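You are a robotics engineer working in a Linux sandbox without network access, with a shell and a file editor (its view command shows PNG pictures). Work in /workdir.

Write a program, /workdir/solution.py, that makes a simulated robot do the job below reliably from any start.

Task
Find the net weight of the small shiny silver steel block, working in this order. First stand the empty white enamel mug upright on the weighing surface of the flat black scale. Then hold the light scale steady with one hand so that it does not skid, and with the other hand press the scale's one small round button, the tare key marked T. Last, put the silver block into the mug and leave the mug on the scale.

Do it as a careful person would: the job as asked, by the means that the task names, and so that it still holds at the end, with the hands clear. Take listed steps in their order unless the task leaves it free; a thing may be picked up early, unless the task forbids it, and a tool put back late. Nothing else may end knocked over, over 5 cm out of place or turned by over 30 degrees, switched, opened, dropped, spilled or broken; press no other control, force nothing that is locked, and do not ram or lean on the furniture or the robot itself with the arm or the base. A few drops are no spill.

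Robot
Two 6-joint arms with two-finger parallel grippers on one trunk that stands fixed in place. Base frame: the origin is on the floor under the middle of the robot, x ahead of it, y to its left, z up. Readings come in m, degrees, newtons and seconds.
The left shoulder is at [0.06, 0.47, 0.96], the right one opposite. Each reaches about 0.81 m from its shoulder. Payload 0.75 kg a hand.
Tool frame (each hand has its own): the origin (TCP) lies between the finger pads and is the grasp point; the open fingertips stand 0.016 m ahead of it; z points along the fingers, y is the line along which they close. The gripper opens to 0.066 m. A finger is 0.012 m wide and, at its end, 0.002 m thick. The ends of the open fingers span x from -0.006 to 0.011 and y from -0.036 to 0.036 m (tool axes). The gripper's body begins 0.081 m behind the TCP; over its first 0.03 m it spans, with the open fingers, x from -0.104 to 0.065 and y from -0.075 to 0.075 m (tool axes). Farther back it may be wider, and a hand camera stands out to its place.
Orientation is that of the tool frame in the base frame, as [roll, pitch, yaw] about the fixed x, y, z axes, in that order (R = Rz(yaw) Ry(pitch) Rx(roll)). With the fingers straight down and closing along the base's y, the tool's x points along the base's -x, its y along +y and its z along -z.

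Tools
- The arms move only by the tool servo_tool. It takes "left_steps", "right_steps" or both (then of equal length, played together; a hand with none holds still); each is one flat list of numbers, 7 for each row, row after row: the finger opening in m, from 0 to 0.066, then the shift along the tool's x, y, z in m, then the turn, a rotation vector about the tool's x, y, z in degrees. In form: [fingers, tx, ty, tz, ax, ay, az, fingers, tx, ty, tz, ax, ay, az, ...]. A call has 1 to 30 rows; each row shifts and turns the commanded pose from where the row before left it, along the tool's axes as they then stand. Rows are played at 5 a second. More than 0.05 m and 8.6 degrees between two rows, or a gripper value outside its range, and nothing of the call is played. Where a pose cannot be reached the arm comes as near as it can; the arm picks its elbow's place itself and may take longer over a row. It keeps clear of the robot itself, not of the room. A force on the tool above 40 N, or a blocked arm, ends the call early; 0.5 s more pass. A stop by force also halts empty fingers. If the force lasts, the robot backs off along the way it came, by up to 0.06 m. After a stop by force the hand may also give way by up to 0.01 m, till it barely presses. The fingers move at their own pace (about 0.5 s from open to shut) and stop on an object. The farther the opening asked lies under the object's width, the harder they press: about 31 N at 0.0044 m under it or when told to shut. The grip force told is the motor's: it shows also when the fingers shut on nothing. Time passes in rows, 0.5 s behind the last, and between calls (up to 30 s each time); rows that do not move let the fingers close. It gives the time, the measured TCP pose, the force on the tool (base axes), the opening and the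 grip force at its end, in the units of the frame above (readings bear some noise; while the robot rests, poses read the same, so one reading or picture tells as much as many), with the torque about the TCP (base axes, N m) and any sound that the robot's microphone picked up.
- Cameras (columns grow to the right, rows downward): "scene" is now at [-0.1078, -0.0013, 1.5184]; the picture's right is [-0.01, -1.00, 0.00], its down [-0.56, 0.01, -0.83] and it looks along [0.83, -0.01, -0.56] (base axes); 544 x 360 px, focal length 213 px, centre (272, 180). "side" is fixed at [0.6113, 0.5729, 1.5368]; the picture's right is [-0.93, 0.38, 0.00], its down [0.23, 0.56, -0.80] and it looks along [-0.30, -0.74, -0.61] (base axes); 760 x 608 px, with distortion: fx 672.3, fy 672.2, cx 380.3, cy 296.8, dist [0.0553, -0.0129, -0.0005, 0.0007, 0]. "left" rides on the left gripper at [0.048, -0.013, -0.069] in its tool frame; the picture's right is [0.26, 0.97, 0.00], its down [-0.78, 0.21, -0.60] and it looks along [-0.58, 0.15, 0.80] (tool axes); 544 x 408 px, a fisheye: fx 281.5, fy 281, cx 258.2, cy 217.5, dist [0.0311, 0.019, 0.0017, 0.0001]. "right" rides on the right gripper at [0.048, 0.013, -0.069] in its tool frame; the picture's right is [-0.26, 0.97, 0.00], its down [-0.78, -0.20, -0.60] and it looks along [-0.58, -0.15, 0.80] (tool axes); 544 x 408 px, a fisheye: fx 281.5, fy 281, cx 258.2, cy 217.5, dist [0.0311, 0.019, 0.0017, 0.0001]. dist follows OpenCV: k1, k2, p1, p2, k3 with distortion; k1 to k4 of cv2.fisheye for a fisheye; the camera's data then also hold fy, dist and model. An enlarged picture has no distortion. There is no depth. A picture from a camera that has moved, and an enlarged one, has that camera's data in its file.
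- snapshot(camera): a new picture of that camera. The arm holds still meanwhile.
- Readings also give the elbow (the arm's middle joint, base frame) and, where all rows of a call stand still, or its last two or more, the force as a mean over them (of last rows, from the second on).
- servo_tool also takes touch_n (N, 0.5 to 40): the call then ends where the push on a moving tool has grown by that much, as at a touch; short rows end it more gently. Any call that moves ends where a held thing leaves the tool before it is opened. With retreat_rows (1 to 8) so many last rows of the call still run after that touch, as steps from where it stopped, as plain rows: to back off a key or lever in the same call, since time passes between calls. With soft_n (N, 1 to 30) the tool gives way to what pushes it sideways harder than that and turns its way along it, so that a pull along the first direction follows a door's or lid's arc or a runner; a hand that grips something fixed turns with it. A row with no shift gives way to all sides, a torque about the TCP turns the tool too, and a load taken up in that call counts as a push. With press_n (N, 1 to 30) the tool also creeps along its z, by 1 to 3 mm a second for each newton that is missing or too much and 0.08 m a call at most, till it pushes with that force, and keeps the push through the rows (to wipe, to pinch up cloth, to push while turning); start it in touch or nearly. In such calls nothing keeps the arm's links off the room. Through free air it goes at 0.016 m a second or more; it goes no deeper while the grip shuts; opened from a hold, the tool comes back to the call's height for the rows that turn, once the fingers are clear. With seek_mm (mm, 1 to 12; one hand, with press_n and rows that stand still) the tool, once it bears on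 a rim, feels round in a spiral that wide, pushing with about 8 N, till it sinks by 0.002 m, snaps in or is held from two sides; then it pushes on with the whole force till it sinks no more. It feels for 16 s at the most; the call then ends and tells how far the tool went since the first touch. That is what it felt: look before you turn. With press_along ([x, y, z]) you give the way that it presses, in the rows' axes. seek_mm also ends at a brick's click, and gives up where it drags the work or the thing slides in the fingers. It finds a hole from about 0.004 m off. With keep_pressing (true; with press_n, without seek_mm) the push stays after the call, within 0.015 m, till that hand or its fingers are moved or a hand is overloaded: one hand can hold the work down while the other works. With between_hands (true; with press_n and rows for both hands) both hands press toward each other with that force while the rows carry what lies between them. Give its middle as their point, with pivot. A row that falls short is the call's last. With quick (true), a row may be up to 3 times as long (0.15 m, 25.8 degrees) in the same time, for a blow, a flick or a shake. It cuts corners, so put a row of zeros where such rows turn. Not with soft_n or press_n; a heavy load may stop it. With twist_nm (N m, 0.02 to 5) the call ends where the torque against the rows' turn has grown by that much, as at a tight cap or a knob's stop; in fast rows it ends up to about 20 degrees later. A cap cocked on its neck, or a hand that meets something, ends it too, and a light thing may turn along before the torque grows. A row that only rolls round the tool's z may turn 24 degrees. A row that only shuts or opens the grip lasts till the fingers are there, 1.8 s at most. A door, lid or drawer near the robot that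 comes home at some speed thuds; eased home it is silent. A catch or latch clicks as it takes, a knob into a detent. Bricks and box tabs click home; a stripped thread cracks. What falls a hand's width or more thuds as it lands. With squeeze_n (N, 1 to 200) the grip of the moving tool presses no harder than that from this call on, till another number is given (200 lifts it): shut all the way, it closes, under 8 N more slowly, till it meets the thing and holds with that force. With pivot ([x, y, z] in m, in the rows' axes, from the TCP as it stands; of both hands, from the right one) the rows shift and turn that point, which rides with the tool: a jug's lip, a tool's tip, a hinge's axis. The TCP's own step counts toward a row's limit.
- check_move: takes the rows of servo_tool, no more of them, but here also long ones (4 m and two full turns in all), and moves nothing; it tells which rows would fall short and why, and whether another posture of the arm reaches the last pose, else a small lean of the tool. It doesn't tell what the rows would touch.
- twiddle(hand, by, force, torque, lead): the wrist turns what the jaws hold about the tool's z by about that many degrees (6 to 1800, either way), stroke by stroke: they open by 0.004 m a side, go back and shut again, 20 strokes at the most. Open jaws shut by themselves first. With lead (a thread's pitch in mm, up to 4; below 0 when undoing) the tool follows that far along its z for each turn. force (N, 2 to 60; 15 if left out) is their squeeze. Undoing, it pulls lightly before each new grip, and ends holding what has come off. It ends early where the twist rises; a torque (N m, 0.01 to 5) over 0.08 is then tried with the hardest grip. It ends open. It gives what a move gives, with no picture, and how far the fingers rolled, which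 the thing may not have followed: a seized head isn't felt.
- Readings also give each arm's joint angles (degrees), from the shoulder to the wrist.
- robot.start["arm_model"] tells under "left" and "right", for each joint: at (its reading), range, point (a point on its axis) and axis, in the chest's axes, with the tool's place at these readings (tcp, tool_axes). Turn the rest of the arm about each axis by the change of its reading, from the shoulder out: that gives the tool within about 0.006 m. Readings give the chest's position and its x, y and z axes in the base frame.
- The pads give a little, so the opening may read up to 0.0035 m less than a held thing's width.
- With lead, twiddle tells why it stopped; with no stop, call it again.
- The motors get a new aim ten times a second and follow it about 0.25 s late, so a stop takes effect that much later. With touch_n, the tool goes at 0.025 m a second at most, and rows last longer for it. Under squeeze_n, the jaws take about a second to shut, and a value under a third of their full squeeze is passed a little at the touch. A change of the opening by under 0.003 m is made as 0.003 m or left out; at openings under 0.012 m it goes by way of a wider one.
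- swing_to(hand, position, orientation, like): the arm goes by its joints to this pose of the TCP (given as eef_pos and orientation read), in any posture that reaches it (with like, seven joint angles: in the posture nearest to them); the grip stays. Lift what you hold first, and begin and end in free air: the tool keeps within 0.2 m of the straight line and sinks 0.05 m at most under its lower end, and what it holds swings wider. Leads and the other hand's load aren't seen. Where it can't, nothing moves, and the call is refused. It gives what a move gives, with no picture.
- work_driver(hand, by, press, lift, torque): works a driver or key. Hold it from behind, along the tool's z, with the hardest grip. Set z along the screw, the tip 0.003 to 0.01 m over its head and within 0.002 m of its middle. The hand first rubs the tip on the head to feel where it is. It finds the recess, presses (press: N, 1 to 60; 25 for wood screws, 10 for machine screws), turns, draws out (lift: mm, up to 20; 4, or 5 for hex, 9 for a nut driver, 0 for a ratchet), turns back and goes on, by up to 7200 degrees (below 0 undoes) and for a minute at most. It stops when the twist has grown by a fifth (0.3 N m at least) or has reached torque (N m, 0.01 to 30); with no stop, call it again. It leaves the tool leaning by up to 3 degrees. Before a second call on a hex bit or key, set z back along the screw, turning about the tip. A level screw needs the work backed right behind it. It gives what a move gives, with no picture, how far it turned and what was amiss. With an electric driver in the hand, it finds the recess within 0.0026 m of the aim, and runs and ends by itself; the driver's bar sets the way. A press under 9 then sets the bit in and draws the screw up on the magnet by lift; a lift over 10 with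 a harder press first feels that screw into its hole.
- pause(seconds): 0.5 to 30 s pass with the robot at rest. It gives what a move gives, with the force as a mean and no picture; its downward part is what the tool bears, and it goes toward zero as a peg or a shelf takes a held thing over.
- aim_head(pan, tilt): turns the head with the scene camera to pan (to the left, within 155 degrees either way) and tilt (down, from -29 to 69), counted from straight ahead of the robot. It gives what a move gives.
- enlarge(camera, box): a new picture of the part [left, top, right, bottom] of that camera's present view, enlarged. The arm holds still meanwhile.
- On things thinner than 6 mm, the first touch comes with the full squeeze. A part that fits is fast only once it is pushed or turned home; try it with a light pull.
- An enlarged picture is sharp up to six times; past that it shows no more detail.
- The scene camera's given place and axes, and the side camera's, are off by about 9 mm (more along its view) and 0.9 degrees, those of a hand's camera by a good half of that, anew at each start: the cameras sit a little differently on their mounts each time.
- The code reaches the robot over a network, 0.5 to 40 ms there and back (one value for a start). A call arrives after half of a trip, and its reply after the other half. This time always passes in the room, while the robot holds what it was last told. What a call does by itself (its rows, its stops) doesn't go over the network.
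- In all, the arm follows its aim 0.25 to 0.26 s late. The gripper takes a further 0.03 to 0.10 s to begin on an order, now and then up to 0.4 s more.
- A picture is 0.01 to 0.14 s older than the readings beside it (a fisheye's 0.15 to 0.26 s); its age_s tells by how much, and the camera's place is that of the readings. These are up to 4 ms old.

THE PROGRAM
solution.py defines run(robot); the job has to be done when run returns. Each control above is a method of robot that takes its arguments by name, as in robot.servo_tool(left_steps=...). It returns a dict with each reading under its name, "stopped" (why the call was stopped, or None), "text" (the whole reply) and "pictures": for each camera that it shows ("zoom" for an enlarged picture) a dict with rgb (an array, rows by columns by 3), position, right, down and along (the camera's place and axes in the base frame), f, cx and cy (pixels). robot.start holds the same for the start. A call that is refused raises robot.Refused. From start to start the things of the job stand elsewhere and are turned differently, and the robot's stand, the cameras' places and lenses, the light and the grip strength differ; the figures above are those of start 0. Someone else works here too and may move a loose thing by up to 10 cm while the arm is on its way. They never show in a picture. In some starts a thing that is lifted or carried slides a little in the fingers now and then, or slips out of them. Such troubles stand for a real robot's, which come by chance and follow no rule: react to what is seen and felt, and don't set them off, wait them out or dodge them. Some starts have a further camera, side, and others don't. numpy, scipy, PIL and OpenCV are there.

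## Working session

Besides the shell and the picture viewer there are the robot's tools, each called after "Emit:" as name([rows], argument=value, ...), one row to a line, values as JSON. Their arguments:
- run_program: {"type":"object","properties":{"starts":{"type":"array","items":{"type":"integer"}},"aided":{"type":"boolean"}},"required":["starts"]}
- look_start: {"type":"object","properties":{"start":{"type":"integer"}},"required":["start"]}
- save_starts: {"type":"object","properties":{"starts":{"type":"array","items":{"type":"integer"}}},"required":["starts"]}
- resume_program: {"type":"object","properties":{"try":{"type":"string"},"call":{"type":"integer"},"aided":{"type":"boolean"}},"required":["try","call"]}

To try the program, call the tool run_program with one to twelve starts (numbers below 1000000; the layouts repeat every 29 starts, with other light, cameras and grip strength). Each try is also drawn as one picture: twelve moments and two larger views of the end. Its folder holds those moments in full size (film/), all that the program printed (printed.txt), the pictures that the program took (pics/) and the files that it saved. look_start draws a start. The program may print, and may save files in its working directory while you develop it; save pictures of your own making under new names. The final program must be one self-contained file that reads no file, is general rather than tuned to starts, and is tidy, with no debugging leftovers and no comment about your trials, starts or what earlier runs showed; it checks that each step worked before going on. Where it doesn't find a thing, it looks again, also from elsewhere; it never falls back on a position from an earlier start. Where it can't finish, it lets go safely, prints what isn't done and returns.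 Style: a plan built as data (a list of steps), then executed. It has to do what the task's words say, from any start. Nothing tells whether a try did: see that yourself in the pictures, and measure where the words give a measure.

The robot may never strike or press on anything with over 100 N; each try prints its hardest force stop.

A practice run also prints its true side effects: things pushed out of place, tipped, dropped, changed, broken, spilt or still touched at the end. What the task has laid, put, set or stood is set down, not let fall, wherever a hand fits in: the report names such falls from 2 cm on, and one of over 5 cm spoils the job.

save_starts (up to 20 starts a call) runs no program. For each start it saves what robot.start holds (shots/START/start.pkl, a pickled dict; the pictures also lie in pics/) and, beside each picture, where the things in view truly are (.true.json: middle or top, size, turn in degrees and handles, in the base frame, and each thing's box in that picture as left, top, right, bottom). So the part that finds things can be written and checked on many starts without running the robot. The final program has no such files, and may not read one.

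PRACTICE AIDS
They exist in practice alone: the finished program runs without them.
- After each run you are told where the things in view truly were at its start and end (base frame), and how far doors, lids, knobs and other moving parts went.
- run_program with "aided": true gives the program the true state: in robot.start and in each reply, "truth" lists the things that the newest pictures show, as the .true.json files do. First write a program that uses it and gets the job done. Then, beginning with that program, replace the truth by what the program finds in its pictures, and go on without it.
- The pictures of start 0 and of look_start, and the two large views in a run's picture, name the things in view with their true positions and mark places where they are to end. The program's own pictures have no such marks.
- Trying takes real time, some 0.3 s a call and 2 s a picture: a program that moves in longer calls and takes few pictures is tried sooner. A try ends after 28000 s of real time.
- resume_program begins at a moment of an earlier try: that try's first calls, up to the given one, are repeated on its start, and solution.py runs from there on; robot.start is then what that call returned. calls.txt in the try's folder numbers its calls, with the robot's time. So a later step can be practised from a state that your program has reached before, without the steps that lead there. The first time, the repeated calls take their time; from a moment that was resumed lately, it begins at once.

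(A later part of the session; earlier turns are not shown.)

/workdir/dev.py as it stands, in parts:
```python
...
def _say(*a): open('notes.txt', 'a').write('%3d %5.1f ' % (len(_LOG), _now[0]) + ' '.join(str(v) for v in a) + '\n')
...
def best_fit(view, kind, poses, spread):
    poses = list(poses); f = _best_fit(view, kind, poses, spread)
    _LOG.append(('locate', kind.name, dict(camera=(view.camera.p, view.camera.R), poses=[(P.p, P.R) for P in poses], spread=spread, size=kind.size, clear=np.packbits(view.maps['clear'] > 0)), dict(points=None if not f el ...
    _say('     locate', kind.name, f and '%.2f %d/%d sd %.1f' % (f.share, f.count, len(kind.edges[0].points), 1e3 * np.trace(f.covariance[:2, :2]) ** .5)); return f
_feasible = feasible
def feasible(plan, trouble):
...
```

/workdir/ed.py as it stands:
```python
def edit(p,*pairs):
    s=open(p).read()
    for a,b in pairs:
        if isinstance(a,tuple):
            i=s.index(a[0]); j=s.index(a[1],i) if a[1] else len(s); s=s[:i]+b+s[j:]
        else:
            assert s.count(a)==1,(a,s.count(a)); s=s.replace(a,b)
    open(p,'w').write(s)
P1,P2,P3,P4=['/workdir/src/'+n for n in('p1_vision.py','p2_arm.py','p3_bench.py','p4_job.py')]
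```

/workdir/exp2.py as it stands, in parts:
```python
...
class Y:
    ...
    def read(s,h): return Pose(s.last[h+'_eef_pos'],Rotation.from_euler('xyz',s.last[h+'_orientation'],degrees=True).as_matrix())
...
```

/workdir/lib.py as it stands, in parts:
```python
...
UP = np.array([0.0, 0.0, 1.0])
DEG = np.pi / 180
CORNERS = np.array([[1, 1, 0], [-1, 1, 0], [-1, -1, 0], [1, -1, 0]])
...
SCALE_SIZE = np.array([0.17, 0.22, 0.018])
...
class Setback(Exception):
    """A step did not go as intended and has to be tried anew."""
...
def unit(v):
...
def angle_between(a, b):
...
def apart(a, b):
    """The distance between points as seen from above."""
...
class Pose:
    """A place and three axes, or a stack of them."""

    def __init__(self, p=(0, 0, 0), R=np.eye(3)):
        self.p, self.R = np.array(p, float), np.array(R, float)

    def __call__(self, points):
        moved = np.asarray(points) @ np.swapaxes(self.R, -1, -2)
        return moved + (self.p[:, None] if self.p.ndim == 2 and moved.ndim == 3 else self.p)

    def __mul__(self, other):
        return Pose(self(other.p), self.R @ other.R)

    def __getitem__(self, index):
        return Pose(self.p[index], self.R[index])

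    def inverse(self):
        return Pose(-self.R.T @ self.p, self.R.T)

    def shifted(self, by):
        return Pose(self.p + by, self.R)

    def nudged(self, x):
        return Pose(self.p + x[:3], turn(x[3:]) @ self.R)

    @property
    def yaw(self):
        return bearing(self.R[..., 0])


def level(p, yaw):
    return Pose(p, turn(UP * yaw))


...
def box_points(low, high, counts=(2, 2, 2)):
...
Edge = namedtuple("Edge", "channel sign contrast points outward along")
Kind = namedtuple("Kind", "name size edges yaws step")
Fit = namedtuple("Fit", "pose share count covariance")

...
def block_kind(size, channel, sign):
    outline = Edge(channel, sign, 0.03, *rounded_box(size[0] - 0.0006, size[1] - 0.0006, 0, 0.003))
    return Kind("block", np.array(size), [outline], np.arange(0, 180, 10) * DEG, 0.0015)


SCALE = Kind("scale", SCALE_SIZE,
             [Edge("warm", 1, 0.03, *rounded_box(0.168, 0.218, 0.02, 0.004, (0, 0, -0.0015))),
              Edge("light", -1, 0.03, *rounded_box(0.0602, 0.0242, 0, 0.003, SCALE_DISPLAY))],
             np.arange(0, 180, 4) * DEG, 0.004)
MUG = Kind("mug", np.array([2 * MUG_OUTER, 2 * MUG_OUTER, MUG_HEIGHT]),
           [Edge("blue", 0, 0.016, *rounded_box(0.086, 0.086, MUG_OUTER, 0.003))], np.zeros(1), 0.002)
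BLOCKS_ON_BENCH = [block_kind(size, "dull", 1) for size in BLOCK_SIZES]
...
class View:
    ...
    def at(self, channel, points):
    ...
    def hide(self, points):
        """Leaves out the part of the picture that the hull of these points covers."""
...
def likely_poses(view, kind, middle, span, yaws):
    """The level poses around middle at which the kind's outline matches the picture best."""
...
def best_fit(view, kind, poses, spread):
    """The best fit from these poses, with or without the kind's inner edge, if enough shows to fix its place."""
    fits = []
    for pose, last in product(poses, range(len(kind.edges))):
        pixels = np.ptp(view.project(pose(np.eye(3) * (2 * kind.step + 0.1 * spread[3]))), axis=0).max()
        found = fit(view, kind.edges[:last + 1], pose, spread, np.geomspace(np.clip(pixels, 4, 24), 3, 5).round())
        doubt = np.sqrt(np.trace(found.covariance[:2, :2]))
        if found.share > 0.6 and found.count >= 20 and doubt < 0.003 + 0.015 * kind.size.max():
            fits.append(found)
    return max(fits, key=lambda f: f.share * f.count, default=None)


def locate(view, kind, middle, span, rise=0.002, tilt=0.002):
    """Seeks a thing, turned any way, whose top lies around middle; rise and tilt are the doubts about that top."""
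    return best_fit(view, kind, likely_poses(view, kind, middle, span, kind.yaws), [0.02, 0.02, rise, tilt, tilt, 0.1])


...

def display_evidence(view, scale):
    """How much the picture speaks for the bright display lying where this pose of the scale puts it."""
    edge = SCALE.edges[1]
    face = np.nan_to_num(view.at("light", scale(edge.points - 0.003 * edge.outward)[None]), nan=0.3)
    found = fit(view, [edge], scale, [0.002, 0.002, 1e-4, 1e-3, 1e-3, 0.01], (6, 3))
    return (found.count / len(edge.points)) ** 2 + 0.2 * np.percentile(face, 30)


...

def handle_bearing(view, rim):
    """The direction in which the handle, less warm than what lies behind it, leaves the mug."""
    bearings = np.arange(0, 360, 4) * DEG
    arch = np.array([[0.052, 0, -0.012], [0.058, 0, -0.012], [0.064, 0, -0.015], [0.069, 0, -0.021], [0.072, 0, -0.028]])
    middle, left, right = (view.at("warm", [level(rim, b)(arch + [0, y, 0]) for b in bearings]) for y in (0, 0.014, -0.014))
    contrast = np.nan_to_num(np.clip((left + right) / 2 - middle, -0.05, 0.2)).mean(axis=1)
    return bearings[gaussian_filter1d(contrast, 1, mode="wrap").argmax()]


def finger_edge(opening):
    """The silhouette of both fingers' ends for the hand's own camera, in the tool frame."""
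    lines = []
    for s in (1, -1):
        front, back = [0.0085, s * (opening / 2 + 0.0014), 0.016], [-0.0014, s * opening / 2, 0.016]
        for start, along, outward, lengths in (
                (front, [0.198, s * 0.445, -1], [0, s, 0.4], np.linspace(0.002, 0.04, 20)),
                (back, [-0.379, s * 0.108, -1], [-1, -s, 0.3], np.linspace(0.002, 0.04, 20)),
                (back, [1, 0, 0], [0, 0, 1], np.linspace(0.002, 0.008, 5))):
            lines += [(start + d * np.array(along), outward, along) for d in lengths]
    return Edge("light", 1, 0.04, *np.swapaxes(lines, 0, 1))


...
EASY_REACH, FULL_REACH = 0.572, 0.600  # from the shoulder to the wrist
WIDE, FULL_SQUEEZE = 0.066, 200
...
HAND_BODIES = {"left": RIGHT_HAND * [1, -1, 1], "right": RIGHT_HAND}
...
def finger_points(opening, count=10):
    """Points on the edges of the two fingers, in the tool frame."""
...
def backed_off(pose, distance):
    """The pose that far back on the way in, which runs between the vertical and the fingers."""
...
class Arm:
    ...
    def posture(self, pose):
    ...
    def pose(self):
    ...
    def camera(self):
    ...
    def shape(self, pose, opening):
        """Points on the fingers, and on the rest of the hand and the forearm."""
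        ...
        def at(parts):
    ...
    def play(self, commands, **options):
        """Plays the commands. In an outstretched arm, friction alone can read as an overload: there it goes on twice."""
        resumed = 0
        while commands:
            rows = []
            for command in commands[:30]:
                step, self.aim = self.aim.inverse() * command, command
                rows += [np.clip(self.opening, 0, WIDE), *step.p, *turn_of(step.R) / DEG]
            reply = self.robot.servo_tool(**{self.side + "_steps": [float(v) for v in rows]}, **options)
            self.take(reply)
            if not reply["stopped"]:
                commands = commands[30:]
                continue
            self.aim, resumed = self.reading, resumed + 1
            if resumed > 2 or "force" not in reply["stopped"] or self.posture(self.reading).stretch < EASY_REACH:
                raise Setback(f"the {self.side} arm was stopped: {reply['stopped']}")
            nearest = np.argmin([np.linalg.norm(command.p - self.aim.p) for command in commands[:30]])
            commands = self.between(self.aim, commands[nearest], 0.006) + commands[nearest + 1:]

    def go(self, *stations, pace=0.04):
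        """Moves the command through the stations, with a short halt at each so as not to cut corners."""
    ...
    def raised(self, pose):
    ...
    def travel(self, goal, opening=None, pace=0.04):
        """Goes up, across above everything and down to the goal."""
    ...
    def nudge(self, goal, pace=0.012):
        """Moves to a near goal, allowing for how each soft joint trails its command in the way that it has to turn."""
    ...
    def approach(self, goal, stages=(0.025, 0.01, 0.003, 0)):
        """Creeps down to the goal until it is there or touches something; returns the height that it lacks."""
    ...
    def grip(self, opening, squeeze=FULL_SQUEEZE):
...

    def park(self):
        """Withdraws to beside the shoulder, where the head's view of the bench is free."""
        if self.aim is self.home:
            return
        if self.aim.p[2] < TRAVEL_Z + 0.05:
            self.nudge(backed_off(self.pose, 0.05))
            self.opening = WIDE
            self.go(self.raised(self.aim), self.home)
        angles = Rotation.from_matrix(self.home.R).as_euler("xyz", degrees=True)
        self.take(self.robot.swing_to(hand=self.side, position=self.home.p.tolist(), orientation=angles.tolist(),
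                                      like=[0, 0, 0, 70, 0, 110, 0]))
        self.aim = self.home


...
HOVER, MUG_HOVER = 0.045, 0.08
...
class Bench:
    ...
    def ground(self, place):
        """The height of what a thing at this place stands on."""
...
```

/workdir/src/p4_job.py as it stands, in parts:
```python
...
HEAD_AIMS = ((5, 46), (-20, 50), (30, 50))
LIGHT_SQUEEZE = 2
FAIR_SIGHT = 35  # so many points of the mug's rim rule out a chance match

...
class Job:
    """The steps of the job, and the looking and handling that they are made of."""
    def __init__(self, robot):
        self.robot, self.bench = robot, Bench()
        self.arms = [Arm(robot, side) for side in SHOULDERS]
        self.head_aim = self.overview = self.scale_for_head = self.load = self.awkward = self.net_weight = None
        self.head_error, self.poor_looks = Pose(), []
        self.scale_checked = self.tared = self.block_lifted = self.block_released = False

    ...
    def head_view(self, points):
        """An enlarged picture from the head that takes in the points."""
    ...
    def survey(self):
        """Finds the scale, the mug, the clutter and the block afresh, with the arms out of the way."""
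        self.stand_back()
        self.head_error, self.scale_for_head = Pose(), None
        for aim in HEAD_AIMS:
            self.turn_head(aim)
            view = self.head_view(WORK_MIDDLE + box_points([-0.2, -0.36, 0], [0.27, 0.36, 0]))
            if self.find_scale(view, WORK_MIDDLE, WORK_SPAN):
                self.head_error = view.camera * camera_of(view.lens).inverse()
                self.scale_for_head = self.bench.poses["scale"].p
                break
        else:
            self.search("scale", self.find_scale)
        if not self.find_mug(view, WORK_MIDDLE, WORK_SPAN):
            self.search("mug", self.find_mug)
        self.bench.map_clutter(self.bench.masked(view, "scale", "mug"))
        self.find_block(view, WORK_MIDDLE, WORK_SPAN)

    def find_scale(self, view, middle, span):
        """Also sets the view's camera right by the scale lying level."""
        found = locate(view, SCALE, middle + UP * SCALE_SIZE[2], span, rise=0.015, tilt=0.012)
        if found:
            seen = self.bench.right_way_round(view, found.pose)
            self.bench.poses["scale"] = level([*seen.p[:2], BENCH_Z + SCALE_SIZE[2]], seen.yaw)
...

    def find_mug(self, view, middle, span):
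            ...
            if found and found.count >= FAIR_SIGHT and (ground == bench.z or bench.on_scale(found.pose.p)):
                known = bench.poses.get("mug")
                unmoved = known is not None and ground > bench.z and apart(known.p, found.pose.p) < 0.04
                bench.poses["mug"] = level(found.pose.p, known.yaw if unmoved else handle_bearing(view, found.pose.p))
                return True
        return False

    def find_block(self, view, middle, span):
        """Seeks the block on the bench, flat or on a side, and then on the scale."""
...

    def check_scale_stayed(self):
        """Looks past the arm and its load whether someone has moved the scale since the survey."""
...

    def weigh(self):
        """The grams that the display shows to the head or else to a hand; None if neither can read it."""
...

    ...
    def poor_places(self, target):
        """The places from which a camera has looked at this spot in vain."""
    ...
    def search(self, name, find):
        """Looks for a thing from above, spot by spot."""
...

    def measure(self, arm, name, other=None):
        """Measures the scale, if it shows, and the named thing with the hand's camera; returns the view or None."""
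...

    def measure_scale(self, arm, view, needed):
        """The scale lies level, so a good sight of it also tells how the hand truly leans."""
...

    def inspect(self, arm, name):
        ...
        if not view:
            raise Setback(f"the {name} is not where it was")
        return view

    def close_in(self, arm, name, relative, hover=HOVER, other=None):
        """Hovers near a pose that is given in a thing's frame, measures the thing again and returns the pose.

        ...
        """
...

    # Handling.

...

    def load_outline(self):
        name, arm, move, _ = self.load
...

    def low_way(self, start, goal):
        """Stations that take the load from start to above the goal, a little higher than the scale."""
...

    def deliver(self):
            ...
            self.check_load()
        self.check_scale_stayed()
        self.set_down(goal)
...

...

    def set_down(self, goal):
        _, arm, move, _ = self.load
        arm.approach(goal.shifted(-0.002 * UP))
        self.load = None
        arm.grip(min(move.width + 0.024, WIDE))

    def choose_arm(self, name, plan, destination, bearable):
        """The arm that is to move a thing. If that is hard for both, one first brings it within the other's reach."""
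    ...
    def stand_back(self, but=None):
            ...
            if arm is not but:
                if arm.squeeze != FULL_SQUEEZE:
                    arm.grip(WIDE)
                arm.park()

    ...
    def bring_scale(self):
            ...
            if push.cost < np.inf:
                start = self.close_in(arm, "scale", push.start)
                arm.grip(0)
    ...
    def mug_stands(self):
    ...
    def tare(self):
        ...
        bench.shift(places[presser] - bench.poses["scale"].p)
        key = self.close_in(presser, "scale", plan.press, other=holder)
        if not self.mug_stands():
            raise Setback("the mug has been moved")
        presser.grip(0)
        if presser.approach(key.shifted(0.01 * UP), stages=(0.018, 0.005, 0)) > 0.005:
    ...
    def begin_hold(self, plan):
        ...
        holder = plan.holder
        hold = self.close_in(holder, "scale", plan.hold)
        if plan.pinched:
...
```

```bash
cd /workdir && python3 - <<'E'
from ed import *
edit(P1,
('''Kind = namedtuple("Kind", "name size edges yaws step")
''','''# A kind of thing is sought at these yaws and in these steps; that share of its visible outline has to fit, and it
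# may stand askew by about that tilt.
Kind = namedtuple("Kind", "size edges yaws step share tilt")
'''),
('''Kind("block", np.array(size), [outline], np.arange(0, 180, 10) * DEG, 0.0015)''','''Kind(np.array(size), [outline], np.arange(0, 180, 10) * DEG, 0.0015, 0.6, 0.002)'''),
('''Kind("scale", SCALE_SIZE,''','''Kind(SCALE_SIZE,'''),
('''np.arange(0, 180, 4) * DEG, 0.004)''','''np.arange(0, 180, 4) * DEG, 0.004, 0.6, 0.002)'''),
('''Kind("mug", np.array(''','''Kind(np.array('''),
('''np.zeros(1), 0.002)''','''np.zeros(1), 0.002, 0.82, 0.03)'''),
('''found.share > 0.6 and''','''found.share > kind.share and'''),
(('def locate(','def display_evidence'),'''def locate(view, kind, middle, span, rise=0.002, lean=0.0):
    """Seeks a thing, turned any way, whose top lies around middle; rise and lean are the doubts about the camera."""
    tilt = kind.tilt + lean
    return best_fit(view, kind, likely_poses(view, kind, middle, span, kind.yaws), [0.02, 0.02, rise, tilt, tilt, 0.1])


def relocate(view, kind, known, rise, lean):
    """Seeks a thing near its known pose."""
    yaws, tilt = known.yaw + kind.yaws[:3] - kind.yaws[:3].mean(), kind.tilt + lean
    poses = [known, *likely_poses(view, kind, known.p, (0.035, 0.035), yaws)]
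    return best_fit(view, kind, poses, [0.02, 0.02, rise, tilt, tilt, 0.02 + tilt])


'''),
(('def handle_bearing','def finger_edge'),'''def with_handle(view, rim, known):
    """The mug's pose, turned to where the handle shows whiter than both its sides; in doubt, as it is known."""
    bearings = np.arange(0, 360, 3) * DEG
    arch = np.column_stack([[0.052, 0.058, 0.064, 0.069, 0.072], np.zeros(5), [-0.012, -0.012, -0.015, -0.021, -0.028]])

    def whiteness(aside):
        points = [level(rim, b)(arch + [0, aside, 0]) for b in bearings]
        return view.at("light", points) - view.at("warm", points)

    contrast = np.minimum(*(whiteness(0.003 * side) - whiteness(0.011 * side) for side in (1, -1)))
    score = gaussian_filter1d(np.nan_to_num(np.clip(contrast, -0.05, 0.25)).mean(axis=1), 1, mode="wrap")
    if known:
        score += 0.09 * np.exp(4 * (np.cos(bearings - known.yaw) - 1))
    return level(rim, bearings[score.argmax()])


'''))
edit(P2,
('''there it goes on twice."""''','''there it goes on."""'''),
('''if resumed > 2 or "force" not in reply["stopped"] or self.posture(self.reading).stretch < EASY_REACH:''','''if resumed > 3 or "force" not in reply["stopped"] or self.posture(self.reading).stretch < EASY_REACH - 0.01:'''),
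('''    def park(self):''','''    def let_go(self):
        self.grip(min(self.width + 0.024, WIDE))

    def park(self):'''),
('''            self.opening = WIDE
            self.go(self.raised(self.aim), self.home)
''','''            self.go(self.raised(self.aim))
            self.opening = WIDE
            self.go(self.home)
'''))
edit(P4,
('''        self.head_aim = self.overview = self.scale_for_head = self.load = self.awkward = self.net_weight = None
        self.head_error, self.poor_looks = Pose(), []
''','''        self.head_aim = self.overview = self.load = self.awkward = self.net_weight = None
        self.head_error, self.surveyed, self.poor_looks = Pose(), {}, []
'''),
('''self.head_error, self.scale_for_head = Pose(), None''','''self.head_error, self.surveyed = Pose(), {}'''),
('''                self.scale_for_head = self.bench.poses["scale"].p
''','''                self.surveyed["scale"] = self.bench.poses["scale"].p
'''),
('''            self.search("mug", self.find_mug)
''','''            self.search("mug", self.find_mug)
        elif self.surveyed:
            self.surveyed["mug"] = self.bench.poses["mug"].p
'''),
('rise=0.015, tilt=0.012','rise=0.015, lean=0.01'),
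(('''                known = bench.poses.get("mug")''','''                return True
        return False

    def find_block'''),'''                bench.poses["mug"] = with_handle(view, found.pose.p, bench.poses.get("mug"))
'''),
(('    def check_scale_stayed','    def weigh'),'''    def check_stayed(self, name):
        """Looks past the arms and the load whether someone has moved a thing since the survey."""
        if name in self.surveyed:
            view = self.head_view(self.surveyed[name] + 0.2 * CORNERS)
            outlines = [points for arm in self.arms if not arm.parked for points in arm.shape(arm.pose, arm.width)]
            for points in outlines + self.load_outlines():
                view.hide(points + self.surveyed["scale"] - self.bench.poses["scale"].p)
            self.check_place(view, name, self.surveyed[name])

    def check_place(self, view, name, known):
        found = locate(view, self.bench.kinds[name], known, (0.11, 0.11))
        if found and found.count >= FAIR_SIGHT and apart(found.pose.p, known) > 0.022:
            raise Setback(f"the {name} has been moved")

'''),
(('    def measure(self','    def measure_scale'),'''    def measure(self, arm, name):
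        """Measures the scale, if it shows, and the named thing with the hand's camera; returns the view or None."""
        view, other = arm.view(), self.other(arm)
        outlines = [] if other.parked else map(other.pose, (*finger_points(other.width), HAND_BODIES[other.side]))
        for points in (*outlines, *self.load_outlines()):
            view.hide(points)
        scale_seen = self.measure_scale(arm, view, name == "scale")
        if scale_seen if name == "scale" else self.measure_thing(view, name, scale_seen):
            return view
        self.poor_looks.append((self.bench.poses[name].p, arm.camera.p))
        return None

    def measure_thing(self, view, name, scale_seen):
        bench = self.bench
        known, kind, rise = bench.poses[name], bench.kinds[name], 0.004
        if scale_seen:
            known = level([*known.p[:2], bench.ground(known.p) + kind.size[2]], known.yaw)
            rise = 0.001 + 0.01 * apart(known.p, bench.poses["scale"].p)
        found = relocate(view, kind, known, rise, 0.003)
        if found:
            bench.poses[name] = level(found.pose.p, (known if name == "mug" else found.pose).yaw)
        return bool(found)

'''),
('''            raise Setback(f"the {name} is not where it was")
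        return view
''','''            raise Setback(f"the {name} is not where it was")
        if name == "mug":
            self.bench.poses["mug"] = with_handle(view, self.bench.poses["mug"].p, self.bench.poses["mug"])
        return view
'''),
(('    def close_in','    # Handling.'),'''    def close_in(self, arm, name, relative, hover=HOVER):
        """Hovers near a pose that is given in a thing's frame, and returns that pose as measured from there."""
        arm.travel(backed_off(self.bench.poses[name] * relative, hover), None if self.load else WIDE)
        return self.measure_goal(arm, name, relative)

    def close_in_on_scale(self, arm, relative):
        """Looks first from above the mug's height, then from as low as the camera's sight is not grazing."""
        goal = self.close_in(arm, "scale", relative, SCALE_HOVER)
        hover = HOVER + max(0.115 - backed_off(relative, HOVER)(arm.mount.pose.p)[2], 0)
        if hover < SCALE_HOVER - 0.025:
            arm.nudge(backed_off(goal, hover), pace=0.02)
            goal = self.measure_goal(arm, "scale", relative)
        return goal

    def measure_goal(self, arm, name, relative):
        """If the thing was missed from here before and yet found in the same spot, the earlier measure stands."""
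        known = self.bench.poses[name]
        blind = any(apart(place, arm.camera.p) < 0.025 for place in self.poor_places(known.p))
        view = self.measure(arm, name)
        if not (view or blind):
            raise Setback(f"the {name} is not where it was")
        goal, mug = self.bench.poses[name] * relative, self.bench.poses["mug"].p
        if apart(goal.p, known(relative.p)) > 0.025:
            raise Setback(f"the {name} has been moved")
        if name == "scale" and view and angle_between(unit(view.camera.p - mug), UP) < 70 * DEG:
            self.check_place(view, "mug", mug)
        if name != "mug":
            self.check_stayed("mug")
        return goal

'''),
(('    def load_outline','    def low_way'),'''    def load_outlines(self):
        if not self.load:
            return []
        name, arm, move, _ = self.load
        size = self.bench.kinds[name].size
        return [(arm.pose * move.grip.inverse())(box_points(-size / [2, 2, 1] - 0.004, size * [0.5, 0.5, 0] + 0.004))]

'''),
('self.check_scale_stayed()','self.check_stayed("scale")'),
(('    def set_down','    def choose_arm'),'''    def set_down(self, goal):
        arm = self.load.arm
        arm.approach(goal.shifted(-0.002 * UP))
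        self.load = None
        arm.let_go()

'''),
('''                if arm.squeeze != FULL_SQUEEZE:
                    arm.grip(WIDE)
''','''                if arm.squeeze != FULL_SQUEEZE or arm.width > arm.opening + 0.002:
                    arm.let_go()
'''),
('self.close_in(arm, "scale", push.start)','self.close_in_on_scale(arm, push.start)'),
('''        key = self.close_in(presser, "scale", plan.press, other=holder)
        if not self.mug_stands():
            raise Setback("the mug has been moved")
''','''        key = self.close_in_on_scale(presser, plan.press)
'''),
('self.close_in(holder, "scale", plan.hold)','self.close_in_on_scale(holder, plan.hold)'),
('''LIGHT_SQUEEZE = 2
''','''SCALE_HOVER = 0.12
LIGHT_SQUEEZE = 2
'''))
edit(P2,('''    def park(self):
        """Withdraws to beside the shoulder, where the head's view of the bench is free."""
        if self.aim is self.home:
''','''    @property
    def parked(self):
        return self.aim is self.home

    def park(self):
        """Withdraws to beside the shoulder, where the head's view of the bench is free."""
        if self.parked:
'''))
s=open('dev.py').read()
s=s.replace("    poses = list(poses); f =","    kn = 'scale' if kind is SCALE else 'mug' if kind is MUG else 'block'\n    poses = list(poses); f =").replace('kind.name','kn')
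s=s.replace("'sd %.1f' % (f.share","'sd %.1f' % (f.share")
s=s.replace("_feasible = feasible","""_cp = Job.check_place
def _check_place(j, view, name, known):
    f = locate(view, j.bench.kinds[name], known, (0.11, 0.11))
    _say('   READ place', name, 'hand' if view.lens.get('model') == 'fisheye' else 'head', f and ('%.2f %d off %.0f' % (f.share, f.count, 1e3 * apart(f.pose.p, known))))
    return _cp(j, view, name, known)
Job.check_place = _check_place
_feasible = feasible""")
open('dev.py','w').write(s)
E
./mk dev
```

```text
1523 lib.py
```

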